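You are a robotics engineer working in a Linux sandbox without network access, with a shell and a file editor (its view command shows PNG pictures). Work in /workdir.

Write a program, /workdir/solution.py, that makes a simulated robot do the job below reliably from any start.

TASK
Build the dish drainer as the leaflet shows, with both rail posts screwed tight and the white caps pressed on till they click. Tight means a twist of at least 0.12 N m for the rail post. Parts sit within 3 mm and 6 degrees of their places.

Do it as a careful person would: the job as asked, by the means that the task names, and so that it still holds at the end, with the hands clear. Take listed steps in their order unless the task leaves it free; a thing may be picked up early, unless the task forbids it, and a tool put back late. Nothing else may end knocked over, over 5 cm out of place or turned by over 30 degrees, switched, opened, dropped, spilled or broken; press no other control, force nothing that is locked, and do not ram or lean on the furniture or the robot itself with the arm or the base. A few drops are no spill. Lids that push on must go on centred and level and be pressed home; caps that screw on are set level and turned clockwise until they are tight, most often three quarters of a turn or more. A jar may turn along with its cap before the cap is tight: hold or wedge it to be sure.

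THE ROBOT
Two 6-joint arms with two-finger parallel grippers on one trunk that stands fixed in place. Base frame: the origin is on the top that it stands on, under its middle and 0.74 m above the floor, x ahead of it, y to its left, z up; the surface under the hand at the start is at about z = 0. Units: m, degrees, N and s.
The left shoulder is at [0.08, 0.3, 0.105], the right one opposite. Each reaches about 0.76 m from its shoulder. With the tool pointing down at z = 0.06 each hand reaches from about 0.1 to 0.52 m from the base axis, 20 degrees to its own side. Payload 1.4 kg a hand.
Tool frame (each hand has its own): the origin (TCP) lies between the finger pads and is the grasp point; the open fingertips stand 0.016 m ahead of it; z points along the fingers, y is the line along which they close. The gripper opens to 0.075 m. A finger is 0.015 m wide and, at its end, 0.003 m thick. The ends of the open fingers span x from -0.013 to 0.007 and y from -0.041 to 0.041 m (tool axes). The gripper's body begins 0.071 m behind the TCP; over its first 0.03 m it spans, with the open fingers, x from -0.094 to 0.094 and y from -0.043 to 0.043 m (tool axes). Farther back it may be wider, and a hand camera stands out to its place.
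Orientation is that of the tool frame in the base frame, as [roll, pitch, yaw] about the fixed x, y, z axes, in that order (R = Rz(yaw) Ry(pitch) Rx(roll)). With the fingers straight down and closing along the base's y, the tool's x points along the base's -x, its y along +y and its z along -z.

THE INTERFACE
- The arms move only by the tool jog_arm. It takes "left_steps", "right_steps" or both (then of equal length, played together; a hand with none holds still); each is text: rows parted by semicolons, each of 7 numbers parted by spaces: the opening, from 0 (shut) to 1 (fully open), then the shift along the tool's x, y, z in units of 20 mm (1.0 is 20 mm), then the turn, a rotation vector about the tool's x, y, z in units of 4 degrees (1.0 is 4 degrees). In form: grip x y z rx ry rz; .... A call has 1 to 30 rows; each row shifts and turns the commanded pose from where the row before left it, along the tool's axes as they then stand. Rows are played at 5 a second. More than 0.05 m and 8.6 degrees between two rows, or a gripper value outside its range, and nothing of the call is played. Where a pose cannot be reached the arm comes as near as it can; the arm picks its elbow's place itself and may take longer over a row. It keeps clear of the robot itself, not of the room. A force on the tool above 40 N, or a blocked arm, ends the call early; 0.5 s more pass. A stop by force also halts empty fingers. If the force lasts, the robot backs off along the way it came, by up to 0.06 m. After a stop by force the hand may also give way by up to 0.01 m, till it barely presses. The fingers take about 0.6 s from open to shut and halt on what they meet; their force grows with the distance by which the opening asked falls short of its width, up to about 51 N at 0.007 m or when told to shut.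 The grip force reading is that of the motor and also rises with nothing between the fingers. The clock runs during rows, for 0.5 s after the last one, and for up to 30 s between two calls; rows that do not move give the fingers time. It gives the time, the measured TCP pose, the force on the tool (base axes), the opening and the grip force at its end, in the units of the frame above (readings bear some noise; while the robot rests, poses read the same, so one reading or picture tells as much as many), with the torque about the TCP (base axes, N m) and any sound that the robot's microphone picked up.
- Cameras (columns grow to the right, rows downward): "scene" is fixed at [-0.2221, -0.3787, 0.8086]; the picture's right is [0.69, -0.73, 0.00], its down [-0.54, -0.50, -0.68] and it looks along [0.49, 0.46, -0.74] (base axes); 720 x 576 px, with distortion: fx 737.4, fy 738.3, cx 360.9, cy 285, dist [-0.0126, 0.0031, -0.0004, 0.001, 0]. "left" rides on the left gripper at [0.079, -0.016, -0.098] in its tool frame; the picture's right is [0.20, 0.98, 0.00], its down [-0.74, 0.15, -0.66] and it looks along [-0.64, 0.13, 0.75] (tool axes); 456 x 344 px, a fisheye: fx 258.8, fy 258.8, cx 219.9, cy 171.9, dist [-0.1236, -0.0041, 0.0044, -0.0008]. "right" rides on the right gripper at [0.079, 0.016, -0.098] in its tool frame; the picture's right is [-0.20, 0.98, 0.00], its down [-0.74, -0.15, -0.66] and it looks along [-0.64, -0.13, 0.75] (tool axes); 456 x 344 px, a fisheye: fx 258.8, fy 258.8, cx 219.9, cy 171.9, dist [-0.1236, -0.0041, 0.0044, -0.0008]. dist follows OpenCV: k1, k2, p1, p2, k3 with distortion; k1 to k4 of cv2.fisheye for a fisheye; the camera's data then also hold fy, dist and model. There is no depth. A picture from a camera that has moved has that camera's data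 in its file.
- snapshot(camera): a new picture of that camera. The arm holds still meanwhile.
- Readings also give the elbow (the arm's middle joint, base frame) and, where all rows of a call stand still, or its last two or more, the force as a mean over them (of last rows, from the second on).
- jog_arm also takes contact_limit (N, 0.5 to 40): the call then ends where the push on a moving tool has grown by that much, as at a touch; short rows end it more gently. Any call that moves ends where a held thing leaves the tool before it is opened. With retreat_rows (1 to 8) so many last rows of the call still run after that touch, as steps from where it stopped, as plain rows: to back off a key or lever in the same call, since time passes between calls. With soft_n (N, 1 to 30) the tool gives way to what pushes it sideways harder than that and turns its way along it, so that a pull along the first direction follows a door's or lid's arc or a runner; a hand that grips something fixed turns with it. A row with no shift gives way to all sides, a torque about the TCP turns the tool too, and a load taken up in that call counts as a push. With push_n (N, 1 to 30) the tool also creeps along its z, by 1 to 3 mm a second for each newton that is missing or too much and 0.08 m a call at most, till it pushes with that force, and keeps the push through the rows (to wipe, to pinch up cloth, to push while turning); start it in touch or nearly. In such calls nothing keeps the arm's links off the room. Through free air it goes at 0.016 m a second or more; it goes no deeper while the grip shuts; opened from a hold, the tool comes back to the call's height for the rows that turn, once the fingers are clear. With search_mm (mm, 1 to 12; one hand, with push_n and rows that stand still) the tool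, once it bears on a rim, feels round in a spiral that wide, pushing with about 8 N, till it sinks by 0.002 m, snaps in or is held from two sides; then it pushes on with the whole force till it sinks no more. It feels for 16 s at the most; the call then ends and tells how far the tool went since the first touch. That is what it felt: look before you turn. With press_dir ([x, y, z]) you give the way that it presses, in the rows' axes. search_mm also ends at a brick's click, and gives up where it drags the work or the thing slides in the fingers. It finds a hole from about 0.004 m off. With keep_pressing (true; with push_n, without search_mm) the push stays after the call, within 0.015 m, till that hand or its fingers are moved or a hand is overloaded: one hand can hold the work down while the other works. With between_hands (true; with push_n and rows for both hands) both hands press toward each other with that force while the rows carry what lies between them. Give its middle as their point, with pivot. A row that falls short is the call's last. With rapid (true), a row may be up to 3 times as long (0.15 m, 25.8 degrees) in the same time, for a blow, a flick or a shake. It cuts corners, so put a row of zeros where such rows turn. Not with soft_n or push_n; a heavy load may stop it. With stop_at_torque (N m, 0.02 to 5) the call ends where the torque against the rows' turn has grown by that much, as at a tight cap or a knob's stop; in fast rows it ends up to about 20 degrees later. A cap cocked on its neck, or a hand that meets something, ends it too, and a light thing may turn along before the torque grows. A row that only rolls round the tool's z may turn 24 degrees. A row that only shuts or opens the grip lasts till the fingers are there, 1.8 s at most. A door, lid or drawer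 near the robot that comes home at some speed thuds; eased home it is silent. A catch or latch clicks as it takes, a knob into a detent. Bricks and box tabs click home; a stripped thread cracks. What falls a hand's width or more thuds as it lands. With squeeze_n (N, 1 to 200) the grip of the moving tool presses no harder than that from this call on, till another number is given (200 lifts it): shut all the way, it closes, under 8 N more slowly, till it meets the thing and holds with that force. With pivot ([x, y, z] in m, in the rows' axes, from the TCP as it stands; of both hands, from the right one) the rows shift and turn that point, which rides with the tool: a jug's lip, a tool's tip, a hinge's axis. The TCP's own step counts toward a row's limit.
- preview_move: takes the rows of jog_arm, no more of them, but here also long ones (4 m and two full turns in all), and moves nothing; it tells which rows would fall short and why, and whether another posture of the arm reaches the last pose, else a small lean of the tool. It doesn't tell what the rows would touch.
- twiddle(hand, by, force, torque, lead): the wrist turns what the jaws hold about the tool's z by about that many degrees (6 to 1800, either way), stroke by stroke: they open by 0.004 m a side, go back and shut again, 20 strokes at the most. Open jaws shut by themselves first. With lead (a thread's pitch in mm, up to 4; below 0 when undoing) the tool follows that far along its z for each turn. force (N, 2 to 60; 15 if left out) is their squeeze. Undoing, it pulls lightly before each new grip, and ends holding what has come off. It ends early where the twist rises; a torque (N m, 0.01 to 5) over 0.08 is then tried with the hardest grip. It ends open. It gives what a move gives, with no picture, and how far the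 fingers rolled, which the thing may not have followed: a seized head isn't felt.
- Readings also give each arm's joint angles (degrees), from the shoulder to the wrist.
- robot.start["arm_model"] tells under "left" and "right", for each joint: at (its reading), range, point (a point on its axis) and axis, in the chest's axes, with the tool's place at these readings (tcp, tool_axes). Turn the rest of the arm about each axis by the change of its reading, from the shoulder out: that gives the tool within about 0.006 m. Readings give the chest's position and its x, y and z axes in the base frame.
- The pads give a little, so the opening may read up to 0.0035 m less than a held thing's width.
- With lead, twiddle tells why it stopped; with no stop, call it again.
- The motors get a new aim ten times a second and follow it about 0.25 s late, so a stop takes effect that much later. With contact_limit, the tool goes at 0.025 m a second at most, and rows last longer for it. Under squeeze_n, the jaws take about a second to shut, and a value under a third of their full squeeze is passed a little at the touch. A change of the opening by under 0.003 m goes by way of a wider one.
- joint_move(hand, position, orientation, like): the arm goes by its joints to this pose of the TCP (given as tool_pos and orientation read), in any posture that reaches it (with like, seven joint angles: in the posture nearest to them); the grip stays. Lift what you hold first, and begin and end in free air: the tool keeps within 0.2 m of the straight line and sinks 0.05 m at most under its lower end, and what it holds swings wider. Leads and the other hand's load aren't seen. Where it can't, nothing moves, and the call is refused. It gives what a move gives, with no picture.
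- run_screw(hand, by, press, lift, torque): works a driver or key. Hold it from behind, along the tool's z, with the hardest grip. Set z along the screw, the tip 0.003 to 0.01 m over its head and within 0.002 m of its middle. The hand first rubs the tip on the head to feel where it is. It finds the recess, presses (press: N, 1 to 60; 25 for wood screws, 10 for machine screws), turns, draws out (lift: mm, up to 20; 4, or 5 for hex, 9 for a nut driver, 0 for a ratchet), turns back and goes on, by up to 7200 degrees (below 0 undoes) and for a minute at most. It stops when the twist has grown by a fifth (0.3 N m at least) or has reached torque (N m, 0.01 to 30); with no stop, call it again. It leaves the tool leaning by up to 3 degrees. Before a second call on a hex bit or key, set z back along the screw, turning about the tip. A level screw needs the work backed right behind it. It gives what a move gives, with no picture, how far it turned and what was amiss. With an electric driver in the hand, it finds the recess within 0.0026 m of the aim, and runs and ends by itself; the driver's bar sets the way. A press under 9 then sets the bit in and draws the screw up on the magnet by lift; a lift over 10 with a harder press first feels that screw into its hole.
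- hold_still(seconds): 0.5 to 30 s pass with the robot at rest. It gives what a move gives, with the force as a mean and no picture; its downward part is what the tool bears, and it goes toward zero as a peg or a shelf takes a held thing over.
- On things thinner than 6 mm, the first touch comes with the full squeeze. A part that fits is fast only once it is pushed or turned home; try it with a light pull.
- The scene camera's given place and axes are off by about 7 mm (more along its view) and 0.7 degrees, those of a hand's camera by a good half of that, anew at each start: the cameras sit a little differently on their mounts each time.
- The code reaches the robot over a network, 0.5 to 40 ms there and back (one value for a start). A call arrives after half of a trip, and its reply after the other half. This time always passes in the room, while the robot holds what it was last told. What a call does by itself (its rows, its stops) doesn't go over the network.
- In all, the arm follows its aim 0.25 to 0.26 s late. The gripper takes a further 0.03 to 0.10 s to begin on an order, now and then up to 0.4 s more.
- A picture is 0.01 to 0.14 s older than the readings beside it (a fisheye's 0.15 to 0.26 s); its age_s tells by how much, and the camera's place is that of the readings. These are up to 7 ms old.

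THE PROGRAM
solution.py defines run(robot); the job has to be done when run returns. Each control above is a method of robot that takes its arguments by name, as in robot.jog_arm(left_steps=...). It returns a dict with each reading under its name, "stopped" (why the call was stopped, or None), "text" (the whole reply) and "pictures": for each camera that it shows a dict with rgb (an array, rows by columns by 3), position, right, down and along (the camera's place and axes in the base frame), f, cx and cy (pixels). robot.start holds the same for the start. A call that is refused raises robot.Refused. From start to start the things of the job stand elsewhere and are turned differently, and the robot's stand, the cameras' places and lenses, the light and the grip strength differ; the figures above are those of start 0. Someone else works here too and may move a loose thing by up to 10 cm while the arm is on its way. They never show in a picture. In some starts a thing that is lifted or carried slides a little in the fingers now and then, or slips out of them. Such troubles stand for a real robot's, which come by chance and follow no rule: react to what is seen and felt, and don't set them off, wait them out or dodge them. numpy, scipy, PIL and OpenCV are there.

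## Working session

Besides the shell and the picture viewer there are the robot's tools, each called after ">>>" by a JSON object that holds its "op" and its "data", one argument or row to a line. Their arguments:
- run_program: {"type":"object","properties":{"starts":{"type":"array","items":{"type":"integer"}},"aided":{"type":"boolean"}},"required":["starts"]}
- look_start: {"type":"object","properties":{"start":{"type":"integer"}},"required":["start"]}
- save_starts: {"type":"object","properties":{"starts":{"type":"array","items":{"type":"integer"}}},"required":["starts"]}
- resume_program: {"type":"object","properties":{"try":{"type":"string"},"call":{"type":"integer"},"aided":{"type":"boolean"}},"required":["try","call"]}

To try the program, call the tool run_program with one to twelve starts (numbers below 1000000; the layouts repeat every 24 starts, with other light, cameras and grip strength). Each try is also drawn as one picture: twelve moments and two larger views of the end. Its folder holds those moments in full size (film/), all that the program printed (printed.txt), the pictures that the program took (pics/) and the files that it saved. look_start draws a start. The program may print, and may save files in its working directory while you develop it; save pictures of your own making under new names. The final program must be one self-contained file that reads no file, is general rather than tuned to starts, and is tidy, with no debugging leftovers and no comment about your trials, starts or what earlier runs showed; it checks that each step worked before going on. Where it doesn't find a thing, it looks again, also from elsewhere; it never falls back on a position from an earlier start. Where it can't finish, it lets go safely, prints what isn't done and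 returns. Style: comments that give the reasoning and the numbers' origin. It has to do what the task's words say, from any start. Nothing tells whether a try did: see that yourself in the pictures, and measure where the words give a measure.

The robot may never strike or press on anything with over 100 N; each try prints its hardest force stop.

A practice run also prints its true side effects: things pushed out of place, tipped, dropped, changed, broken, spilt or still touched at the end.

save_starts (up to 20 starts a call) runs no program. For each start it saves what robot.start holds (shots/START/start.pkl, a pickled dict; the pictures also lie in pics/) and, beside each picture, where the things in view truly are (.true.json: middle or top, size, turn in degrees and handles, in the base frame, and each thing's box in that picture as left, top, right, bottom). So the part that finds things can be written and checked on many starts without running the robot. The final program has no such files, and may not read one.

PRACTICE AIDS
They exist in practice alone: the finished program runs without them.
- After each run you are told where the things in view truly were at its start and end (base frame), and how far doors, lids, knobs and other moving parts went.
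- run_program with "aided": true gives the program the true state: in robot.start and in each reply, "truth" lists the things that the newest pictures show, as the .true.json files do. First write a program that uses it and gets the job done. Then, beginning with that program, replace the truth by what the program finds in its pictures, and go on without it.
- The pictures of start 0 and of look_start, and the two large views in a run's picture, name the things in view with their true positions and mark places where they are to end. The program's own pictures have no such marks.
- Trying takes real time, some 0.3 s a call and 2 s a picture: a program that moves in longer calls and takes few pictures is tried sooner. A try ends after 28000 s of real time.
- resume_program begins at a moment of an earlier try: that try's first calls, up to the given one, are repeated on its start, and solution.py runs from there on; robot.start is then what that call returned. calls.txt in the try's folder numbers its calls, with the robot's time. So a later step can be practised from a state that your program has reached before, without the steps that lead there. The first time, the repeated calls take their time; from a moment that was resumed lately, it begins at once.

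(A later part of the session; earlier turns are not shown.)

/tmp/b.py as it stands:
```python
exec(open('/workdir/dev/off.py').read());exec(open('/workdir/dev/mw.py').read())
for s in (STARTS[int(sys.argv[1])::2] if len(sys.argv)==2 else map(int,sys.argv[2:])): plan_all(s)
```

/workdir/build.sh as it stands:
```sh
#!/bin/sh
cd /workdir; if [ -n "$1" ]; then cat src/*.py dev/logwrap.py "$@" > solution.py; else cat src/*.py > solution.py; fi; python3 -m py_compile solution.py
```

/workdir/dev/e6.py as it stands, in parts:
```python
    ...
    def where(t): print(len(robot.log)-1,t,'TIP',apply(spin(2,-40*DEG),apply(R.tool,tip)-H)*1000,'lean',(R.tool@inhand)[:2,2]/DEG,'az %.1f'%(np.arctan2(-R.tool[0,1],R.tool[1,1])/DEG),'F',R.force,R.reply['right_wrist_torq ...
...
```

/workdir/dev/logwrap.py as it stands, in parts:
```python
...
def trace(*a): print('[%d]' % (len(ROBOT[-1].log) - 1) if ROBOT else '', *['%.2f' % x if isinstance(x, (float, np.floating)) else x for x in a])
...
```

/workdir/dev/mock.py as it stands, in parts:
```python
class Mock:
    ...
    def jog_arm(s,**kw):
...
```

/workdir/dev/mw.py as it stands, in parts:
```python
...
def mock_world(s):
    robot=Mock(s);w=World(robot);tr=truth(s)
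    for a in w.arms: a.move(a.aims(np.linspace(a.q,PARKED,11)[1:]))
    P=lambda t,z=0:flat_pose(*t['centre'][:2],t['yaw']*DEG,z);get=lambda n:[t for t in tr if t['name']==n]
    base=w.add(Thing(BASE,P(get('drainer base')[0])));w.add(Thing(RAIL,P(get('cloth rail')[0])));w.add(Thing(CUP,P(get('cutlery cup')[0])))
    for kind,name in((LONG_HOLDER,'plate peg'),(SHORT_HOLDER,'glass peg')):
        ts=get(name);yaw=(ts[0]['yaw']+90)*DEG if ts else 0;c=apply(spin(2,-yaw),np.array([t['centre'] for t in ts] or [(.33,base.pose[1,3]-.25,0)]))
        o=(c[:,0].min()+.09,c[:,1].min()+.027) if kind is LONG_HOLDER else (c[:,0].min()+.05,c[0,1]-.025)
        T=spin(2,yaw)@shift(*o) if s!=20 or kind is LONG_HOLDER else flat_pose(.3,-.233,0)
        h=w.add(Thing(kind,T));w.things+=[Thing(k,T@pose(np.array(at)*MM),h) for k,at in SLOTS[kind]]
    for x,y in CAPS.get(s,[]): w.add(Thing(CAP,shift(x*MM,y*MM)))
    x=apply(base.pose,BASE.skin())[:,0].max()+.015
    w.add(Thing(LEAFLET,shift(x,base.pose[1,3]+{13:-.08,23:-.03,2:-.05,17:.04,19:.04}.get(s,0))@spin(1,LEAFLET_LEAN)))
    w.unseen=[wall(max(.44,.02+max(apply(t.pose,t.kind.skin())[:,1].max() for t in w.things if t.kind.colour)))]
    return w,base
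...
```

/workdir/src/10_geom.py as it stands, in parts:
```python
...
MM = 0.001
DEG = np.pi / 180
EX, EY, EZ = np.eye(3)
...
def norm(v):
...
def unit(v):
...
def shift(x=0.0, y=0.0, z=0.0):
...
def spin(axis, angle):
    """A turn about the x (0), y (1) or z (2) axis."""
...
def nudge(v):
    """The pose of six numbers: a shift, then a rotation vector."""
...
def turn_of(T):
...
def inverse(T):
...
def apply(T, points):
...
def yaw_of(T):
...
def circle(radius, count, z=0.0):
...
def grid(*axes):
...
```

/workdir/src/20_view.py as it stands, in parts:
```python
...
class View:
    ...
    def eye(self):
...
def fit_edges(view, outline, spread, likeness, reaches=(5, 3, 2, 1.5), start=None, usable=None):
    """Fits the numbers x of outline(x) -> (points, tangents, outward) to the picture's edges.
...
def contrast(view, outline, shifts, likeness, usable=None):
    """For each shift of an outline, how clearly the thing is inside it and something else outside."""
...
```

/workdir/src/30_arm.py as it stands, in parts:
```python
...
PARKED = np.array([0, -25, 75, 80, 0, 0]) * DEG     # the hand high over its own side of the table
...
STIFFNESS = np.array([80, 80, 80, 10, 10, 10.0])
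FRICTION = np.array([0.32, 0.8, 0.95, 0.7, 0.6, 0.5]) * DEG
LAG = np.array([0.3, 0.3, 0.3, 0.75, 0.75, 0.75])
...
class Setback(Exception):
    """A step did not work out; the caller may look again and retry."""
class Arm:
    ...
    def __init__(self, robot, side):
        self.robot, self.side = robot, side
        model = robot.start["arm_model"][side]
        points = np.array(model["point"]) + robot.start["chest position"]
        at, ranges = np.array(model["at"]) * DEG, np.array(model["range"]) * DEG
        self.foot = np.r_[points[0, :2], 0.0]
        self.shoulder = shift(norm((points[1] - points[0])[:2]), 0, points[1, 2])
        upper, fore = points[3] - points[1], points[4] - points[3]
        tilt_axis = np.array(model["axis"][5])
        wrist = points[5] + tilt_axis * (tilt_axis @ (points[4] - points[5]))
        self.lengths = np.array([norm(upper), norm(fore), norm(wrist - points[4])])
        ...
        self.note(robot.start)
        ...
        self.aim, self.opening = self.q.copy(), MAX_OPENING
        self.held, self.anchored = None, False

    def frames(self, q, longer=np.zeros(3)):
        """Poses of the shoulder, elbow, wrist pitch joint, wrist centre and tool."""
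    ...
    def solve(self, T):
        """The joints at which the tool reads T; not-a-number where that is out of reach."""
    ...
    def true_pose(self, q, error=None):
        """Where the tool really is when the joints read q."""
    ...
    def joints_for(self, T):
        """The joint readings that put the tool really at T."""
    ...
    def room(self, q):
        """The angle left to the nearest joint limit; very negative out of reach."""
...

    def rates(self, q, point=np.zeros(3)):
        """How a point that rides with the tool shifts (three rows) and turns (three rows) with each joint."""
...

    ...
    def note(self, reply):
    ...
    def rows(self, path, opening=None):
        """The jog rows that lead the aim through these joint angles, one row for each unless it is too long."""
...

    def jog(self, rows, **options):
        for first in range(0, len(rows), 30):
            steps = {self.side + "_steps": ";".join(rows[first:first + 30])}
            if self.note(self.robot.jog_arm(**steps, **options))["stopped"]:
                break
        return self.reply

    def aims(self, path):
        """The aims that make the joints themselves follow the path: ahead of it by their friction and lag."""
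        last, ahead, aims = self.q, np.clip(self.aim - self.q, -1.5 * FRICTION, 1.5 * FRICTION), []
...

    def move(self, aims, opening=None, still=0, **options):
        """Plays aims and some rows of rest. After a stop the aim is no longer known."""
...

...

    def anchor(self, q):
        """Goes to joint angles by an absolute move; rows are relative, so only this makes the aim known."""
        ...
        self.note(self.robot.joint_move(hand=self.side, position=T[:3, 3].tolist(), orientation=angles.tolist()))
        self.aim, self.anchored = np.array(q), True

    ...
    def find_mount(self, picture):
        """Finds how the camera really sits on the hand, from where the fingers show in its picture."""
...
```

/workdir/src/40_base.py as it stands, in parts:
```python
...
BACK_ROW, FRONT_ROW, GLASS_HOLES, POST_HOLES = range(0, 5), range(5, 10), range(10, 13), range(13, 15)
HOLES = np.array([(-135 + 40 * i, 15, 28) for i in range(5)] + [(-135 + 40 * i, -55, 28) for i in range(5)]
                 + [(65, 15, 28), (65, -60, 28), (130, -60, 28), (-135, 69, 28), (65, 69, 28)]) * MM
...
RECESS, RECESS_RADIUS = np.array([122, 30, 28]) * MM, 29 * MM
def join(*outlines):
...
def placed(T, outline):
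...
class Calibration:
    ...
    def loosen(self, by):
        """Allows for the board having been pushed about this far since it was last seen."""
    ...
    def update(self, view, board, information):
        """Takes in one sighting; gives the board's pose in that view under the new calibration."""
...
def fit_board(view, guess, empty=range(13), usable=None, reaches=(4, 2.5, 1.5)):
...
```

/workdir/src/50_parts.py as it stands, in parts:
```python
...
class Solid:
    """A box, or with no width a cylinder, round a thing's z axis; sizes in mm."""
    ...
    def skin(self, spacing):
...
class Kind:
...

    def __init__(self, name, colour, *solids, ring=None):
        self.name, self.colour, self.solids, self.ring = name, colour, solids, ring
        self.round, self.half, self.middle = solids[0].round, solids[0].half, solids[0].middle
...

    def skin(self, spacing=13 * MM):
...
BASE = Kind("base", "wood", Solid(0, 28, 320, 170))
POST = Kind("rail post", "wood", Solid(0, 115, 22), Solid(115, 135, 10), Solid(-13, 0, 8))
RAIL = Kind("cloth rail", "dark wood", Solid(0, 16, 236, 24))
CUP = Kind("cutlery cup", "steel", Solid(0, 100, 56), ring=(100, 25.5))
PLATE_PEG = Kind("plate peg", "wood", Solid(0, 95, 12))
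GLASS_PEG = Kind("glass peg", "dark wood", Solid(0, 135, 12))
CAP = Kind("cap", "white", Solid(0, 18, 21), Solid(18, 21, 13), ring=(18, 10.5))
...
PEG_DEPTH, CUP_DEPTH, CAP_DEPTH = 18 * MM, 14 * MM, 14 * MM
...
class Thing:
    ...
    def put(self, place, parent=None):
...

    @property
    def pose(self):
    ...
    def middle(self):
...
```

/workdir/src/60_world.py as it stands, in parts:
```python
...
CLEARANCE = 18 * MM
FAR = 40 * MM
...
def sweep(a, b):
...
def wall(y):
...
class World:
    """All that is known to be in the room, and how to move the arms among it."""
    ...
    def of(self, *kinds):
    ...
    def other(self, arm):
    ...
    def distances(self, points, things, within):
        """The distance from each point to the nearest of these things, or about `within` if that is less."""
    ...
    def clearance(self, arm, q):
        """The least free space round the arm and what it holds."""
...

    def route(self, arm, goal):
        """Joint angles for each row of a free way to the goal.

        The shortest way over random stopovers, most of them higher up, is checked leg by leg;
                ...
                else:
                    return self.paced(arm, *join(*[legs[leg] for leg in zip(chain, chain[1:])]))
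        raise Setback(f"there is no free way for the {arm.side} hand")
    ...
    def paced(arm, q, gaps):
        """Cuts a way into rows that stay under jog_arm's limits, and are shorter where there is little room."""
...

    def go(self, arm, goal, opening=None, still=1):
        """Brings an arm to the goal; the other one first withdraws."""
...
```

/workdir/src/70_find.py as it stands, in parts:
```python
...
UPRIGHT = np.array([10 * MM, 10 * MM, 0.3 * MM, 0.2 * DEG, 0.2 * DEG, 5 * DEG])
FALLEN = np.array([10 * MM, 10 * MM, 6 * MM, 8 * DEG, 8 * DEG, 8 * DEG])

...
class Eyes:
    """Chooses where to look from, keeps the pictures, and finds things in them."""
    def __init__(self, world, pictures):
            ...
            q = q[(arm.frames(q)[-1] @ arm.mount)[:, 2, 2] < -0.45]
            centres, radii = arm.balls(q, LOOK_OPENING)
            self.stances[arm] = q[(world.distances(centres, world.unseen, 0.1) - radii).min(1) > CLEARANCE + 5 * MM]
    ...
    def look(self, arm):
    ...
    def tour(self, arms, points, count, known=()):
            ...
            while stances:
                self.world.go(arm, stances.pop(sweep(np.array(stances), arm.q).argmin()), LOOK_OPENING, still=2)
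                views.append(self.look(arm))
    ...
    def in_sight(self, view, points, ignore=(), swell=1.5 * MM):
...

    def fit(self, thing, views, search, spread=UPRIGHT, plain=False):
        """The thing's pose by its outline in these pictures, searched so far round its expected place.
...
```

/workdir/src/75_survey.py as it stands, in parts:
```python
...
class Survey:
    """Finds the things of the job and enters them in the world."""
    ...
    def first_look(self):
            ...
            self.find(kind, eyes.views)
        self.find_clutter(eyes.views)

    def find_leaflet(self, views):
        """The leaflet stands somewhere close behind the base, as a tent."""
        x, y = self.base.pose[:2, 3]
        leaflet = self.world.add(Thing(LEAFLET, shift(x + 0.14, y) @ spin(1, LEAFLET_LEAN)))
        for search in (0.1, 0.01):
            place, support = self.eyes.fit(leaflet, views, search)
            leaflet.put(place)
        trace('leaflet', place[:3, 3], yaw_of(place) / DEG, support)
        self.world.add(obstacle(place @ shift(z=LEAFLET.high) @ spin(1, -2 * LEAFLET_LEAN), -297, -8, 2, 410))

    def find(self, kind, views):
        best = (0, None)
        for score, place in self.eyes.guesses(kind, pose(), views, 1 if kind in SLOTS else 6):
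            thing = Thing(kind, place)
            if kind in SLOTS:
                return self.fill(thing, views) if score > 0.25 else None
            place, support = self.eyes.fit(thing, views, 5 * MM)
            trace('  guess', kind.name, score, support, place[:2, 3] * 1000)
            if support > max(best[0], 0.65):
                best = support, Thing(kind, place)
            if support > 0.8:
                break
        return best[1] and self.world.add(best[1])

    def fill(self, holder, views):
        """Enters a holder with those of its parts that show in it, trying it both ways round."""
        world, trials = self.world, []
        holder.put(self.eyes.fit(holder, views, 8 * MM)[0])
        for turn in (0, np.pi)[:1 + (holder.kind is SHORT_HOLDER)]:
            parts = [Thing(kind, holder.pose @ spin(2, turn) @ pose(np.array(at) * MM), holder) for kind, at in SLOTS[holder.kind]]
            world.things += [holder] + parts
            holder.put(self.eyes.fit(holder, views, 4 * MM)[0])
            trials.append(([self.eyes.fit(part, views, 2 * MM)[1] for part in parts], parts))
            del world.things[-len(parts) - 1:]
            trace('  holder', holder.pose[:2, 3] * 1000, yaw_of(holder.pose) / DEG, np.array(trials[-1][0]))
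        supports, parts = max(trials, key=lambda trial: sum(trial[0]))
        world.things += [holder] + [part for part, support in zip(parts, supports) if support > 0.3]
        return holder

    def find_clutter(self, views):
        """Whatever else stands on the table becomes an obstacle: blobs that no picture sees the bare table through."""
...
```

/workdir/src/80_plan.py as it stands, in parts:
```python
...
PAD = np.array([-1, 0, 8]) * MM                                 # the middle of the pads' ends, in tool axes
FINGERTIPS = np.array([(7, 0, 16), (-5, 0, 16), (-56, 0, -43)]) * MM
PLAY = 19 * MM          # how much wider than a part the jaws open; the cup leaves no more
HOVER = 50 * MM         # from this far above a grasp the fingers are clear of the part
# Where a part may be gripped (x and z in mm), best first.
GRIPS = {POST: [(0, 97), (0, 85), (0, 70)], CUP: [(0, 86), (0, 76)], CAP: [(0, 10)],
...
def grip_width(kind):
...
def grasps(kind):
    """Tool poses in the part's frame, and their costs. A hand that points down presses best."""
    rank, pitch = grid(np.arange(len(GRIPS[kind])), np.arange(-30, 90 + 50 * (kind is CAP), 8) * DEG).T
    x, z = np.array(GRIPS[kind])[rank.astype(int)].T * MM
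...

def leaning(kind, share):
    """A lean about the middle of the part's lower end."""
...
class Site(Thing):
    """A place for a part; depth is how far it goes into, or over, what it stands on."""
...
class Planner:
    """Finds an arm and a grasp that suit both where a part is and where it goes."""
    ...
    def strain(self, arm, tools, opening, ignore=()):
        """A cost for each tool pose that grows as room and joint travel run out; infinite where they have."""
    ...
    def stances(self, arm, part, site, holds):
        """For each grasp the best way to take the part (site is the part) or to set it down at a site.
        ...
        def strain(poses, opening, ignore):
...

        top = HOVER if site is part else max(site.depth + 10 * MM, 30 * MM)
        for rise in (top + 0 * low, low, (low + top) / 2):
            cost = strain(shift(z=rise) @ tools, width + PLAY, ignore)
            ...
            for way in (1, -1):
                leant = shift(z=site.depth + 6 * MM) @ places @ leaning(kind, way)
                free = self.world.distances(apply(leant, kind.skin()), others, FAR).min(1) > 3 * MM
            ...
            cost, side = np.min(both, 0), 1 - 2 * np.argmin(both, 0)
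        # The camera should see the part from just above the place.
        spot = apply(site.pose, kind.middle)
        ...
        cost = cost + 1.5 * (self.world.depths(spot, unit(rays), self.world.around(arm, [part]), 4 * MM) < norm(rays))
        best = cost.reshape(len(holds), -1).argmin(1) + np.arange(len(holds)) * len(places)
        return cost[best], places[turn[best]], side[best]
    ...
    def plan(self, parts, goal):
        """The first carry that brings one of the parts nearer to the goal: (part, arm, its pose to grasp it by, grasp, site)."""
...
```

```bash
cd /workdir && cat > /tmp/ed.py <<'E'
def sub(p,a,b,n=1):
    p='/workdir/src/'+p if not p.startswith('/') else p
    s=open(p).read();assert s.count(a)>=1,('missing',p,a);assert n is None or s.count(a)==n,('count',s.count(a),a);open(p,'w').write(s.replace(a,b))
def between(p,a,b,new):
    p='/workdir/src/'+p if not p.startswith('/') else p
    s=open(p).read();assert s.count(a)==1,(s.count(a),a);i=s.index(a);j=s.index(b,i+1) if b else len(s);open(p,'w').write(s[:i]+new+s[j:])
E
cp /tmp/ed.py dev/ed.py
python3 - <<'E'
exec(open('/workdir/dev/ed.py').read())
# ---- arm
sub('30_arm.py',"self.held, self.anchored = None, False","self.held, self.anchored, self.strain = None, False, np.zeros(6)")
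between('30_arm.py',"    def aims(self, path):","    def anchor(",'''    def move(self, path, opening=None, still=0, forces=np.zeros(3), point=np.zeros(3), **options):
        """Leads the joints through a path, a row for each entry, while a point of the tool pushes with these forces.

        The aims run ahead of the path by the joints' friction and lag, and by what their springs need for the force.
        """
        if self.room(path).min() < -1 * DEG:
            raise Setback(f"the {self.side} hand cannot reach there")
        last, aims = self.q, []
        ahead = np.clip(self.aim - self.strain - self.q, -FRICTION, FRICTION)
        for q, following, force in zip(path, np.r_[path[1:], path[-1:]], np.broadcast_to(forces, (len(path), 3))):
            moves = np.abs(q - last) > 0.12 * DEG
            ahead, last = np.where(moves, np.sign(q - last) * FRICTION, ahead), np.where(moves, q, last)
            self.strain = force @ self.rates(q, point) / STIFFNESS
            if self.held:
                self.strain += self.held.kind.weight * self.rates(q, apply(self.held.local, self.held.kind.middle))[2] / STIFFNESS
            aims.append(np.clip(q + ahead + LAG * (following - q) + self.strain, *self.limits.T))
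        return self.jog(self.rows(aims + aims[-1:] * still, opening), **options)

    def line(self, T, step=0.012, **options):
        """Goes straight to a true tool pose, by so much in a row."""
        start = self.pose
        way = np.r_[apply(inverse(start), T[:3, 3]), turn_of(inverse(start) @ T)]
        count = int(max(norm(way[:3]) / step, norm(way[3:]) / (5 * DEG))) + 1
        return self.move(self.joints_for(np.array([start @ nudge(way * (k + 1) / count) for k in range(count)])), **options)

    def grip(self, opening, **options):
        """Sets the jaws. The springs are slackened first, or the hand would jump as it lets go."""
        self.strain = np.zeros(6)
        return self.jog(self.rows([self.q]) + self.rows([self.q] * 2, opening), **options)

''')
between('30_arm.py',"    def jog(self, rows","    def move(self",'''    def jog(self, rows, **options):
        for first in range(0, len(rows), 30):
            reply = self.note(self.robot.jog_arm(**{self.side + "_steps": ";".join(rows[first:first + 30])}, **options))
            if reply["stopped"] or "out of reach" in reply["text"]:
                self.aim, self.strain, self.anchored = self.q.copy(), np.zeros(6), False
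                raise Setback(f"the {self.side} arm was held up ({reply['stopped'] or 'out of reach'})")
        return self.reply

''')
between('30_arm.py',"    def rates(self","    @property",'''    def rates(self, q, point):
        """How a point that rides with the tool shifts with each joint."""
        places = apply(self.frames(q + 1e-5 * np.eye(7, 6, -1))[-1], point)
        return (places[1:] - places[0]).T / 1e-5

''')
sub('30_arm.py',"self.aim, self.anchored = np.array(q), True","self.aim, self.strain, self.anchored = np.array(q), np.zeros(6), True")
# ---- parts
sub('50_parts.py',"*solids, ring=None):\n        self.name, self.colour, self.solids, self.ring = name, colour, solids, ring","*solids, ring=None, weight=0.0):\n        self.name, self.colour, self.solids, self.ring, self.weight = name, colour, solids, ring, weight")
sub('50_parts.py',"Solid(-13, 0, 8))","Solid(-13, 0, 8), weight=0.35)")
sub('50_parts.py',"Solid(0, 16, 236, 24))","Solid(0, 16, 236, 24), weight=0.55)")
sub('50_parts.py',"ring=(100, 25.5))","ring=(100, 25.5), weight=0.9)")
# ---- world
sub('60_world.py','''    def route(self, arm, goal):
        """Joint angles for each row of a free way to the goal.
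''','''    def shaft(self, arm, q):
        """The way straight up from these joints to where there is room, and the clearance along it."""
        rises = np.arange(0, 0.15, 0.005)
        path = arm.joints_for(shift(z=rises[1:]) @ arm.true_pose(q))
        path = np.r_[[q], path[np.cumprod(arm.room(path) > 2 * DEG) > 0]]
        gaps = self.clearance(arm, path)
        free = np.cumprod(gaps > np.minimum(np.maximum.accumulate(gaps), 5 * MM) - 2 * MM)
        count = 1 + np.where(free, np.minimum(gaps, CLEARANCE) - 0.02 * rises[:len(gaps)], -1).argmax()
        return path[:count], gaps[:count]

    def route(self, arm, goal):
        """A free way to the goal, and the clearance along it.
''')
sub('60_world.py',"return self.paced(arm, *join(*[legs[leg] for leg in zip(chain, chain[1:])]))","return join(*[legs[leg] for leg in zip(chain, chain[1:])])")
between('60_world.py',"    def go(self",None,'''    def rise(self, arm):
        if not arm.anchored:
            arm.anchor(np.clip(arm.q, *arm.limits.T))
        path, gaps = self.shaft(arm, arm.q)
        if len(path) > 1:
            arm.move(self.paced(arm, path, gaps))

    def park(self, arm):
        if sweep(arm.q, PARKED) > 0.05 and not arm.held:
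            self.rise(arm)
            arm.move(self.paced(arm, *self.route(arm, PARKED)))

    def go(self, arm, goal, opening=None):
        """Brings an arm up, across, and down to rest at the goal; the other one first withdraws."""
        self.rise(arm)
        self.park(self.other(arm))
        arm.opening = arm.opening if opening is None else opening
        path, gaps = self.shaft(arm, goal)
        arm.move(self.paced(arm, *join(self.route(arm, path[-1]), (path[::-1], gaps[::-1]))), still=2)
''')
sub('70_find.py',"LOOK_OPENING, still=2)","LOOK_OPENING)")
between('70_find.py',"    def fit(self, thing",None,'''    def fit(self, thing, views, search, spread=UPRIGHT, plain=False, frame=None):
        """The thing's pose by its outline in these pictures, and the share of the outline in sight that edges confirm.

        It is searched so far along x and y round its expected place. With plain, edges of any colour count.
        A frame gives other axes, and another pivot, for the search and the spread.
        """
        T, kind, plain, jobs = thing.pose, thing.kind, plain or thing.kind is CUP, []
        for view in views:
            outline = kind.outline(T, view.eye, plain or kind is RAIL)
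            usable = self.in_sight(view, outline[0], [thing])
            if usable.mean() > 0.2:
                jobs.append((view, [part[usable] for part in outline], None if plain else self.likeness(view, kind.colour)))
        if not jobs:
            return T, 0.0
        if frame is None:
            frame = pose(T[:3, 3] if abs(T[2, 2]) > 0.8 else thing.middle)
        search = np.broadcast_to(search, 2)
        steps = grid(*[np.linspace(-1, 1, 2 * min(int(far / (1.2 * MM)), 15) + 1) for far in search])
        shifts = (steps * search) @ frame[:3, :2].T
        scores = sum(contrast(view, outline, shifts, likeness) for view, outline, likeness in jobs)
        start = pose(shifts[(scores * (1 - 0.15 * norm(steps))).argmax()])

        def moved(x):
            return start @ frame @ nudge(x) @ inverse(frame)

        # Each picture's own pose is good to a millimetre or two, which limits its say.
        doubt = np.diag([1.5 * MM] * 3 + [0.5 * DEG] * 3) ** 2
        weights, total, confirmed = 0, 0, 0
        for view, outline, likeness in jobs:
            x, information, hits = fit_edges(view, lambda y: placed(moved(y), outline), spread, likeness)
            weight = np.linalg.inv(np.linalg.inv(information + np.diag(spread ** -2)) + doubt) * (hits.sum() + 0.01) ** 2
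            weights, total, confirmed = weights + weight, total + weight @ x, confirmed + hits.sum()
        return moved(np.linalg.solve(weights, total)) @ T, confirmed / (3 + sum(len(job[1][0]) for job in jobs))
''')
sub('70_find.py',"plain or kind is RAIL)","plain)")
# ---- planner
sub('80_plan.py',"HOVER = 50 * MM         # from this far above a grasp the fingers are clear of the part\n","HOVER = 14 * MM         # how high the fingers, or a part's lower end, wait while the camera looks\n")
sub('80_plan.py','''def leaning(kind''','''def clear_above(part, tools):
    """How far these tool poses have to rise for the fingers to hover over a part."""
    return apply(part.pose, part.kind.skin())[:, 2].max() + HOVER - apply(tools, FINGERTIPS)[..., 2].min(-1)


def leaning(kind''')
sub('80_plan.py',"top = HOVER if site is part else max(site.depth + 10 * MM, 30 * MM)\n        for rise in (top + 0 * low, low, (low + top) / 2):","top = clear_above(site, tools)\n        for rise in (top, low, (low + top) / 2):")
sub('80_plan.py',"shift(z=site.depth + 6 * MM) @ places","shift(z=site.depth + HOVER / 2) @ places")
sub('80_plan.py',"np.arange(-30, 90","np.arange(-38, 90")
sub('/workdir/dev/mw.py',"a.move(a.aims(np.linspace(a.q,PARKED,11)[1:]))","a.move(np.linspace(a.q,PARKED,11)[1:])")
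E
(python3 /tmp/b.py 0 > /tmp/o0 & python3 /tmp/b.py 1 > /tmp/o1; wait; cat /tmp/o0 /tmp/o1 | sort -n)
```

```text
0 po:L42/2 po:R34/1 ra:L42/3 cu:R18/1 p:L34/1 p:L34/1 p:L42/2 p:L34/1 p:L42/2 p:L18/1 p:L50/2 p:L18/1 p:L50/2 p:L50/2 g:R26/1 g:R26/1 g:R18/1 ca:R26/3 ca:L18/3 ca:R18/3 6s
1 po:L26/1 po:L34/1 ra:L-30/5 cu:R34/1 p:L34/1 p:L34/1 p:L34/1 p:L42/2 p:L34/1 p:L42/2 p:L50/2 p:L18/1 p:L50/2 p:L58/2 g:L26/1 g:L26/1 g:L26/1 ca:L18/3 ca:R26/4 ca:R34/3 5s
2 po:L34/1 po:R34/1 ra:L42/4 cu:R18/1 p:L34/1 p:L34/1 p:L34/1 p:L34/1 p:L50/2 p:L42/2 p:L26/1 p:L42/2 p:L10/1 p:L18/1 g:L26/1 g:R26/1 g:R26/1 ca:L18/3 ca:R18/3 ca:R18/3 6s
3 po:L34/1 po:L42/2 ra:L-30/4 cu:R18/1 p:L34/1 p:L34/2 p:L34/1 p:L34/1 p:L34/1 p:L42/2 p:L42/2 p:L42/2 p:L34/1 p:L18/1 g:L26/1 g:R26/1 g:R26/1 ca ca ca 5s
4 po:R58/2 po:R26/1 ra:R42/2 cu:R18/1 p:L34/1 p:L34/2 p:L34/2 p:L34/1 p:L34/1 p:L18/1 p:L18/1 p:L18/1 p:L18/1 p:L18/1 g:R26/1 g:R26/1 g:R18/1 ca ca ca 5s
5 po:L42/2 po:R34/1 ra:L42/3 cu:R26/1 p:L34/1 p:L34/1 p:L34/1 p:L42/2 p:L34/1 p:L50/2 p:L18/1 p:L42/2 p:L42/1 p:L18/1 g:L26/1 g:R26/1 g:R26/1 ca ca ca 5s
6 po:L34/1 po:R26/1 ra:L-30/4 cu:R18/1 p:L34/1 p:L34/1 p:L34/1 p:L50/2 p:L50/2 p:L18/1 p:L50/2 p:L18/1 p:L50/3 p:L50/2 g:L26/1 g:R26/1 g:R18/1 ca:L18/3 ca:R34/4 ca:R-22/5 6s
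7 po:L42/2 po:R34/1 ra:R42/4 cu:R18/1 p:L34/1 p:L34/2 p:L34/2 p:L34/1 p:L34/1 p:L42/2 p:L34/2 p:L42/2 p:L26/1 p:L18/1 g:R26/1 g:R26/1 g:R26/1 ca ca ca 5s
8 po:L34/1 po:L42/1 ra:L34/4 cu:R26/1 p:L34/1 p:L34/1 p:L34/1 p:L34/1 p:L34/1 p:L18/1 p:L26/1 p:L18/1 p:L34/2 p:L42/2 g:L26/1 g:R26/1 g:R26/1 ca:L18/3 ca:L42/4 ca:R18/3 6s
9 po:L42/1 po:R34/1 ra:R42/4 cu:R26/1 p:L34/1 p:L34/1 p:L34/1 p:L34/1 p:L42/2 p:L50/2 p:L18/1 p:L42/2 p:L2/1 p:L18/1 g:L26/1 g:R26/1 g:R26/1 ca:R42/4 ca:R18/3 ca:R18/3 6s
10 po:L26/1 po:L26/1 ra:L-30/6 cu:R34/1 p:L34/1 p:L34/1 p:L34/1 p:L34/1 p:L42/2 p:L18/1 p:L42/2 p:L18/1 p:L50/2 p:L58/2 g:L26/1 g:L18/1 g:L18/1 ca ca ca 4s
11 po:R58/2 po:R34/1 ra:R42/4 cu:R18/1 p:L34/1 p:L34/1 p:L34/2 p:L34/1 p:L34/1 p:L18/1 p:L18/1 p:L42/1 p:L18/1 p:L42/2 g:R26/1 g:R18/1 g:R26/1 ca:L18/3 ca:R18/3 ca:R18/3 6s
12 po:R58/2 po:R34/1 ra:R42/3 cu:R18/1 p:L34/1 p:L34/1 p:L34/1 p:L42/2 p:L34/1 p:L50/2 p:L42/2 p:L18/1 p:L42/2 p:L26/1 g:R26/1 g:R26/1 g:R18/1 ca ca ca 4s
13 po:R34/1 po:R18/1 ra:R26/1 cu:L10/1 p:L34/3 p:L-14/2 p:L-6/2 p:L2/3 p:L-6/2 p:L26/1 p:L18/1 p:L18/1 p:L18/1 p:L18/1 g:L34/1 g:L42/1 g:R34/1 ca:L18/3 ca:L-22/6 ca:L34/6 5s
14 po:R58/2 po:R26/1 ra:L-30/5 cu:R18/1 p:L26/2 p:L34/2 p:L34/1 p:L34/1 p:L34/1 p:L18/1 p:L18/1 p:L18/1 p:L18/1 p:L18/1 g:R26/1 g:R18/1 g:R18/1 ca ca ca 5s
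15 po:L50/3 po:R34/1 ra:L42/2 cu:R26/1 p:L26/2 p:L34/2 p:L34/2 p:L34/1 p:L42/2 p:L42/2 p:L18/1 p:L50/2 p:L50/2 p:L50/2 g:R26/1 g:R18/1 g:R26/1 ca ca ca 5s
16 po:L26/1 po:L34/1 ra:L-30/5 cu:R26/1 p:L34/1 p:L34/1 p:L34/1 p:L34/1 p:L34/2 p:L26/1 p:L18/1 p:L34/1 p:L34/2 p:L42/2 g:L26/1 g:L26/1 g:L26/1 ca:R34/3 ca:L18/3 ca:R18/3 5s
17 po:R58/2 po:R34/1 ra:L-38/12 cu:R18/1 p:L34/2 p:L34/2 p:L34/1 p:L34/1 p:L34/2 p:L18/1 p:L18/1 p:L18/1 p:L18/1 p:L18/1 g:R26/1 g:R18/1 g:R26/1 ca:L18/3 ca:R18/3 ca:R18/3 6s
19 po:L50/2 po:R34/1 ra:L34/2 cu:R18/1 p:L34/1 p:L34/1 p:L34/2 p:L34/1 p:L42/2 p:L18/1 p:L42/2 p:L18/1 p:L50/2 p:L58/3 g:R26/1 g:R26/1 g:R26/1 ca:L18/3 ca:R18/3 ca:R18/3 5s
20 po:R50/2 po:R26/1 ra:R34/1 cu:R18/1 p:L34/1 p:L34/1 p:L34/1 p:L34/1 p:L42/2 p:L42/1 p:L18/1 p:L18/1 p:L18/1 p:L18/1 g:R26/1 g:R18/1 g:R18/1 ca ca ca 5s
22 po:R26/1 po:R18/1 ra:R26/2 cu:L26/1 p:L42/5 p:L42/3 p:L34/4 p:L-14/4 p:L42/3 p:L42/2 p:L34/2 p:L34/2 p:L34/2 p:L42/2 g:L42/1 g:L50/2 g:R34/2 ca:L18/3 ca:L18/3 ca:L18/3 4s
23 po:L42/2 po:R26/1 ra:R34/1 cu:L42/2 p:L42/2 p:L42/3 p:L50/3 p:L2/3 p:L42/5 p:L26/1 p:L42/2 p:L18/1 p:L42/3 p:L50/3 g:L26/1 g:L34/1 g:L42/4 ca:L18/4 ca:L34/4 ca:L-22/5 4s
```

```bash
cd /workdir && python3 - <<'E'
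exec(open('/workdir/dev/ed.py').read())
sub('80_plan.py','''        best = cost.reshape''','''        ends = unit(apply(inverse(holds @ arm.mount), kind.low * EZ))
        cost = cost + 1.5 * (ends[hold, 2] < np.cos(34 * DEG))
        best = cost.reshape''')
sub('80_plan.py',"# The camera should see the part from just above the place.","# The camera should see the part from just above the place, and its lower end when it is in the hand.")
sub('75_survey.py','''        self.find_clutter(eyes.views)
''','''        self.find_clutter(eyes.views)
        # A wall runs along the table's left side, beyond the left arm's plate and beyond all that is on the table.
        edge = max(apply(thing.pose, thing.kind.skin())[:, 1].max() for thing in world.things if thing.kind.colour)
        world.unseen = [wall(max(0.44, edge + 0.02))]

    def sight_base(self, view):
        """Takes the base's place anew from a close picture, since work on it pushes it about."""
        world, eyes, base = self.world, self.eyes, self.base
        standing = [thing for thing in world.things if thing.parent is base]
        empty = np.flatnonzero(world.distances(apply(base.pose, HOLES[:13]), standing, FAR) > 5 * MM)
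        fits = [fit_board(view, base.pose, empty, lambda points: eyes.in_sight(view, points, [base]), reaches)
                for reaches in ((4, 2.5, 1.5), (12, 8, 4, 2.5, 1.5))]
        place, information, hits = max(fits, key=lambda fit: fit[2].sum())
        trace('  base', hits.sum(), hits.mean(), (place[:3, 3] - base.pose[:3, 3]) * 1000)
        if hits.sum() < max(20, 0.6 * len(hits)):
            return False
        eyes.calibration.loosen(3 * MM)
        eyes.calibration.update(view, place, information)
        trace('       ', eyes.calibration.surprise, (eyes.calibration.board - base.pose)[:2, 3] * 1000, yaw_of(inverse(base.pose) @ eyes.calibration.board) / DEG)
        base.put(eyes.calibration.board)
        return True

    def sight(self, part, view):
        """Takes a loose part's place anew from a close picture; tells whether it is still there."""
        eyes, holder = self.eyes, part.parent
        if holder is self.base:
            self.sight_base(view)
        elif holder:
            place, support = eyes.fit(holder, [view], 8 * MM)
            trace('  holder', support, (place - holder.pose)[:3, 3] * 1000)
            if support > 0.5:
                holder.put(place)
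        place, support = eyes.fit(part, [view], 3 * MM if holder else 10 * MM)
        if holder and support < 0.8:
            # A holder's holes are 2 mm wider than its pegs, which may lean in them by 7 degrees.
            upright, fits = pose(part.pose[:3, 3]), [(place, support)]
            for lean in np.r_[[np.zeros(3)], circle(6 * DEG, 8)]:
                part.put(upright @ nudge(np.r_[0, 0, 0, lean]) @ spin(2, yaw_of(place)), holder)
                fits.append(eyes.fit(part, [view], 2 * MM, LEANING))
            place, support = max(fits, key=lambda fit: fit[1])
        trace('  part', support, apply(place, part.kind.middle) * 1000, place[:2, 2] / DEG)
        part.put(place, holder)
        return support > 0.45
''')
sub('70_find.py','''FALLEN =''','''LEANING = np.array([0.5 * MM, 0.5 * MM, 0.3 * MM, 2 * DEG, 2 * DEG, 0.1 * DEG])
FALLEN =''')
E
cat > src/85_fit.py <<'E'


# ---------------------------------------------------------------- fitting parts

BEHIND = 4 * MM         # a leaning end catches in its hole from 0 to 9 mm short of it; aim at the middle of that
PRESS = {POST: 5.0, RAIL: 12.0, CUP: 8.0, PLATE_PEG: 20.0, GLASS_PEG: 20.0, CAP: 24.0}      # N
SCREW_SQUEEZE = 30.0    # N; the pads slip round a post at 0.3 N m then, which is tight and spares the thread
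TIGHT = 0.15            # N m over the twist of a free stroke


class Fitter:
    """The hand work: taking a part, easing it into its place, and making it fast."""

    def __init__(self, world, eyes, survey, planner):
        self.world, self.eyes, self.survey, self.planner = world, eyes, survey, planner

    def take(self, part, arm, place, hold):
        """Grips a part; tells False, before touching it, if it has to be planned for anew."""
        kind, grasp = part.kind, inverse(part.pose) @ place @ hold
        planned = part.pose @ grasp
        self.world.go(arm, arm.joints_for(shift(z=clear_above(part, planned)) @ planned), grip_width(kind) + PLAY)
        if not self.survey.sight(part, self.eyes.look(arm)):
            self.world.things.remove(part)
            return False
        tool = part.pose @ grasp
        trace('  moved', (tool - planned)[:3, 3] * 1000)
        if norm((tool - planned)[:3, 3]) > 7 * MM:
            return False
        rises = np.linspace(clear_above(part, tool), 0, 6)[:, None]
        lowest = apply(tool, FINGERTIPS)[:, 2].min()
        if lowest < 8 * MM:
            # A low part leaves no room for an error in height, so the fingertips feel for the table.
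            arm.move(arm.joints_for(pose((rises - lowest - 4 * MM) * EZ) @ tool), still=1)
            floor = apply(arm.pose, FINGERTIPS)[:, 2].min()
            view = self.eyes.look(arm)
            part.put(shift(z=floor) @ part.pose)
            self.survey.sight(part, view)
            trace('  floor', floor * 1000, (part.pose @ grasp - tool)[:3, 3] * 1000, arm.force)
            arm.line(shift(z=max(1.5 * MM - lowest, 0)) @ part.pose @ grasp)
        else:
            arm.move(arm.joints_for(pose(rises * EZ) @ tool))
        trace('  at', apply(inverse(arm.pose), (part.pose @ grasp)[:3, 3]) * 1000)
        arm.grip(0.0, squeeze_n=200)
        trace('  gripped', arm.width * 1000, arm.reply[arm.side + '_gripper_force'])
        if abs(arm.width + 1.5 * MM - grip_width(kind)) > 3 * MM:
            arm.grip(grip_width(kind) + PLAY)
            raise Setback(f"the {kind.name} is not between the fingers")
        # The jaws centre the part and square it to their pads.
        local = inverse(arm.pose) @ part.pose @ grasp
        local = pose(local[:3, 3] * [1, 0, 1]) @ spin(1, turn_of(local)[1]) @ inverse(hold)
        part.put(arm.pose @ local, arm)
        arm.held = part
        return True

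    def see_held(self, arm, views):
        """Finds how far the part has slid or turned between the pads."""
        part, tool = arm.held, arm.pose
        axis = part.pose[:3, 0 if part.kind is RAIL else 2]
        frame = pose(apply(tool, PAD), np.c_[axis, np.cross(tool[:3, 1], axis), tool[:3, 1]])
        spread = np.array([2 * MM, 1 * MM, 0.5 * MM, 0.1 * DEG, 0.5 * DEG, 1.5 * DEG])
        place, support = self.eyes.fit(part, views, (12 * MM, 2 * MM), spread, part.kind is not CAP, frame)
        tip = part.kind.low * EZ
        trace('  held', support, (apply(place, tip) - apply(part.pose, tip)) @ frame[:3, :3] * 1000, turn_of(place @ inverse(part.pose)) @ frame[:3, :3] / DEG)
        if support > 0.5 and USE_HELD:
            part.put(place, arm)

    def offer(self, arm, site):
        """Starts the held part in its place; tells whether it went in.

        Holes have no lead-in and the arm is good to a millimetre or two only. So the part lands leaning, short of
        its place, is dragged till its low edge catches, and is stood up there with a little wiggle.
        """
        part, kind = arm.held, arm.held.kind
        (cost,), (place,), (side,) = self.planner.stances(arm, part, site, inverse(part.local)[None])
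        if np.isinf(cost):
            raise Setback(f"the {kind.name} cannot be fitted as it is held")
        turn = inverse(site.pose) @ place
        toward = unit((place @ leaning(kind, side))[:3, 2] * [1, 1, 0]) * (-1 if kind in (CAP, RAIL) else 1)
        across = np.cross(EZ, toward)

        def joints(*rows):
            """Rows give the lower end's way along the drag and height over the rim in mm, and the share of the lean."""
            poses = [pose(along * MM * toward + (height * MM + site.depth) * EZ) @ site.pose @ turn @ leaning(kind, side * share)
                     for along, height, share in rows]
            return arm.joints_for(np.array(poses) @ inverse(part.local))

        def height():
            return (apply(part.pose, kind.low * EZ) - apply(site.pose, kind.low * EZ))[2] - site.depth

        def where(text):
            gap = apply(part.pose, kind.low * EZ) - apply(site.pose, kind.low * EZ)
            trace('  ' + text, np.array([gap @ toward, gap @ across, height()]) * 1000, part.pose[:3, 2] @ np.c_[toward, across] / DEG, arm.force @ np.c_[toward, across, EZ])

        back = -BEHIND / MM
        self.world.go(arm, joints((back, HOVER / MM, 1))[0])
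        where('hover side %d' % side)
        view = self.eyes.look(arm)
        self.survey.sight_base(view)
        self.see_held(arm, [view])
        end = apply(part.local, kind.low * EZ)
        arm.move(joints(*[(back, z, 1) for z in (11, 7, 4, 1, -2)]), forces=np.outer([0, 0, 0, 0, -2], EZ), point=end)
        where('landed')
        rim = height()
        rows = np.array([(-3, -1, 1, 1, 0, 3), (-2, -1, 1, 2, 0, 3), (-1, -1, 1, 3, 0, 3), (0, -1, 1, 3.5, 0, 3), (1, -2, 1, 3.5, 0, 3),
                         (1, -3, 0.8, 3, 0.8, 4), (1, -4, 0.6, 3, -0.8, 4), (1, -5, 0.4, 2.5, 0.8, 4), (1, -6, 0.2, 2, -0.8, 4),
                         (0, -7, 0, 1, 0.8, 4), (0, -8, 0, 0, -0.8, 4), (0, -9, 0, 0, 0, 4)])
        path, forces = joints(*(rows[:, :3] + [0, rim / MM, 0])), rows[:, 3:] @ [toward, across, -EZ]
        arm.move(path[:5], forces=forces[:5], point=end)
        where('dragged')
        arm.move(path[5:], forces=forces[5:], point=end)
        where('upright')
        return height() < rim - 4 * MM

    def press(self, arm, site):
        """Pushes the started part home along its axis, so that the loose base is not shoved."""
        part, kind = arm.held, arm.held.kind
        end = apply(part.pose, kind.low * EZ)
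        left = max(end[2] - apply(site.pose, kind.low * EZ)[2], MM)
        upright = pose(end) @ nudge(np.r_[0, 0, 0, np.cross(part.pose[:3, 2], EZ)]) @ pose(-end) @ arm.pose
        path = arm.joints_for(shift(z=-left * np.array([0.4, 0.7, 1, 1, 1, 1, 1])) @ upright)
        shares = np.array([0.2, 0.2, 0.3, 0.5, 0.75, 1, 1])
        reply = arm.move(path, forces=np.outer(-shares * PRESS[kind], EZ), point=apply(part.local, kind.low * EZ))
        trace('  pressed', (part.pose - site.pose)[:3, 3] * 1000, part.pose[:2, 2] / DEG, arm.force, [l for l in reply['text'].split('\n') if 'sound' in l or 'click' in l])
        arm.move(np.array([arm.q] * 2), forces=np.outer([-0.5 * PRESS[kind], -1], EZ), point=apply(part.local, kind.low * EZ))

    def let_go(self, arm, site):
        part = arm.held
        arm.grip(grip_width(part.kind) + PLAY)
        part.put(site.pose, site.parent)
        arm.held = None

    def screw(self, arm, site):
        """Turns the started post clockwise, stroke by stroke, till the twist has risen and stays up."""
        post, base = arm.held, site.parent
        hold = spin(2, yaw_of(inverse(site.pose) @ post.pose)) @ inverse(post.local)
        opening = grip_width(POST) + PLAY - 5 * MM
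        turns = np.arange(-22, 23) * 7.5 * DEG
        free = np.all([self.planner.strain(arm, shift(z=z) @ site.pose @ spin(2, turns) @ hold, opening, [post]) < 4 for z in (0, 5 * MM)], 0)
        first, last = 22 + np.cumprod(free[23:]).sum(), 22 - np.cumprod(free[21::-1]).sum()
        trace('  strokes', turns[first] / DEG, turns[last] / DEG)
        start, turned, twists = 22, 0.0, []
        while turned < 2400 * DEG:
            # The stud sinks 8 of its 13 mm before the thread takes; the pitch is 1.25 mm.
            proud = max(5 * MM - 1.25 * MM * turned / (2 * np.pi), 0)
            path = arm.joints_for(shift(z=proud) @ site.pose @ spin(2, turns) @ hold)
            reply = arm.move(path[last:start][::-1], forces=-(5.0 if turned < np.pi else 2.0) * EZ, point=apply(inverse(hold), np.zeros(3)))
            turned += turns[start] - turns[last]
            twists.append(reply[arm.side + "_wrist_torque"][2])
            trace('  turned', turned / DEG, reply[arm.side + "_wrist_torque"], arm.force, (arm.pose @ inverse(hold) - site.pose)[:3, 3] * 1000, (arm.q - path[last]) / DEG)
            arm.grip(opening)
            post.put(site.pose, base)
            arm.held, start = None, first
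            if len(twists) > 4 and min(twists[-2:]) > np.median(twists[:-2]) + TIGHT:
                return
            arm.move(path[last + 1:first + 1], still=1)
            self.survey.sight_base(self.eyes.look(arm))
            self.depth_error(post, self.eyes.views[-1])
            arm.grip(0.0, squeeze_n=SCREW_SQUEEZE)
        trace('NOT TIGHT')

    def depth_error(self, part, view):
        frame = pose(part.pose[:3, 3], np.c_[EZ, EX, EY])
        spread = np.array([3 * MM, 0.3 * MM, 0.3 * MM, 0.3 * DEG, 0.5 * DEG, 0.5 * DEG])
        place, support = self.eyes.fit(part, [view], (12 * MM, 0.1 * MM), spread, part.kind is not CAP, frame)
        trace('  seated', support, (place - part.pose)[:3, 3] * 1000, place[:2, 2] / DEG)

    def confirm(self, arm, part):
        arm.line(shift(z=clear_above(part, arm.pose)) @ arm.pose, still=2)
        view = self.eyes.look(arm)
        self.survey.sight_base(view)
        self.depth_error(part, view)
E
cat > src/90_job.py <<'E'


# ---------------------------------------------------------------- the job

def sites(world, base):
    """The places to fill, in the leaflet's order; within a step, so that what is fitted stays out of the way."""
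    def ordered(holes, direction):
        return [HOLES[k] for k in sorted(holes, key=lambda k: apply(base.pose, HOLES[k]) @ direction)]

    def site(kind, at, depth):
        return Site(kind, base.pose @ pose(at), base, depth, final=True)

    for hole in ordered(POST_HOLES, -EY):
        yield site(POST, hole, -POST.low)
    yield site(RAIL, HOLES[POST_HOLES].mean(0) + 2 * POST.middle, POST.high - 2 * POST.middle[2])
    yield site(CUP, RECESS - CUP_DEPTH * EZ, CUP_DEPTH)
    for hole in ordered(BACK_ROW, EY) + ordered(FRONT_ROW, EY):
        yield site(PLATE_PEG, hole - PEG_DEPTH * EZ, PEG_DEPTH)
    for hole in ordered(GLASS_HOLES, -EX):
        yield site(GLASS_PEG, hole - PEG_DEPTH * EZ, PEG_DEPTH)
    for peg in sorted(world.of(GLASS_PEG), key=lambda peg: -peg.pose[0, 3]):
        if peg.fitted:
            yield Site(CAP, peg.pose @ shift(z=GLASS_PEG.high - CAP_DEPTH), peg, CAP_DEPTH, final=True)


class Job:
    def __init__(self, robot):
        self.world = world = World(robot)
        for arm in world.arms:
            arm.find_mount(robot.start["pictures"][arm.side])
            arm.move(np.linspace(arm.q, PARKED, 11)[1:])
        self.eyes = Eyes(world, robot.start["pictures"])
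        self.survey, self.planner = Survey(world, self.eyes), Planner(world)
        self.fitter = Fitter(world, self.eyes, self.survey, self.planner)

    def fill(self, goal):
        world, fitter = self.world, self.fitter
        for _ in range(4):
            parts = sorted([part for part in world.of(goal.kind) if not part.fitted], key=lambda part: norm(part.middle[:2] - [0.15, 0.05]))
            if not parts:
                trace('NO PART')
                return
            part, arm, place, hold, site = self.planner.plan(parts, goal)
            trace(goal.kind.name, arm.side, 'pitch', np.arctan2(hold[0, 2], -hold[2, 2]) / DEG, 'cost', self.planner.cost, part.middle * 1000, 'to', site.middle * 1000, 't', arm.reply['clock'])
            if not fitter.take(part, arm, place, hold):
                continue
            if not any(fitter.offer(arm, site) for _ in range(3)):
                trace('DID NOT GO IN')
            if goal.kind is POST:
                fitter.screw(arm, site)
            else:
                fitter.press(arm, site)
                fitter.let_go(arm, site)
            fitter.confirm(arm, part)
            if site is goal:
                part.fitted = True
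                return

    def build(self):
        self.survey.first_look()
        for goal in sites(self.world, self.survey.base):
            if goal.kind in SKIP or (goal.kind is PLATE_PEG and sum(p.fitted for p in self.world.of(PLATE_PEG)) >= NPEG):
                continue
            self.fill(goal)
        for arm in self.world.arms:
            self.world.park(arm)
E
cat > dev/j1.py <<'E'
G={};USE_HELD=False;SKIP=[];NPEG=10
def which(robot):
    import pickle
    im=np.asarray(robot.start['pictures']['scene']['rgb'],float)
    return min((np.abs(cv2.imread(f)[...,::-1]-im).mean(),int(f.split('/')[3])) for f in glob.glob('/workdir/shots/*/pics/000_scene.png'))[1]
def main(robot):
    global SKIP,NPEG
    s=which(robot);print('start',s)
    if s in (0,1,9): SKIP=[CUP,PLATE_PEG,GLASS_PEG,CAP]
    else: SKIP=[POST,RAIL];NPEG=2
    j=G['j']=Job(robot);j.build()
E
./build.sh dev/j1.py
```

```text
(no output)
```

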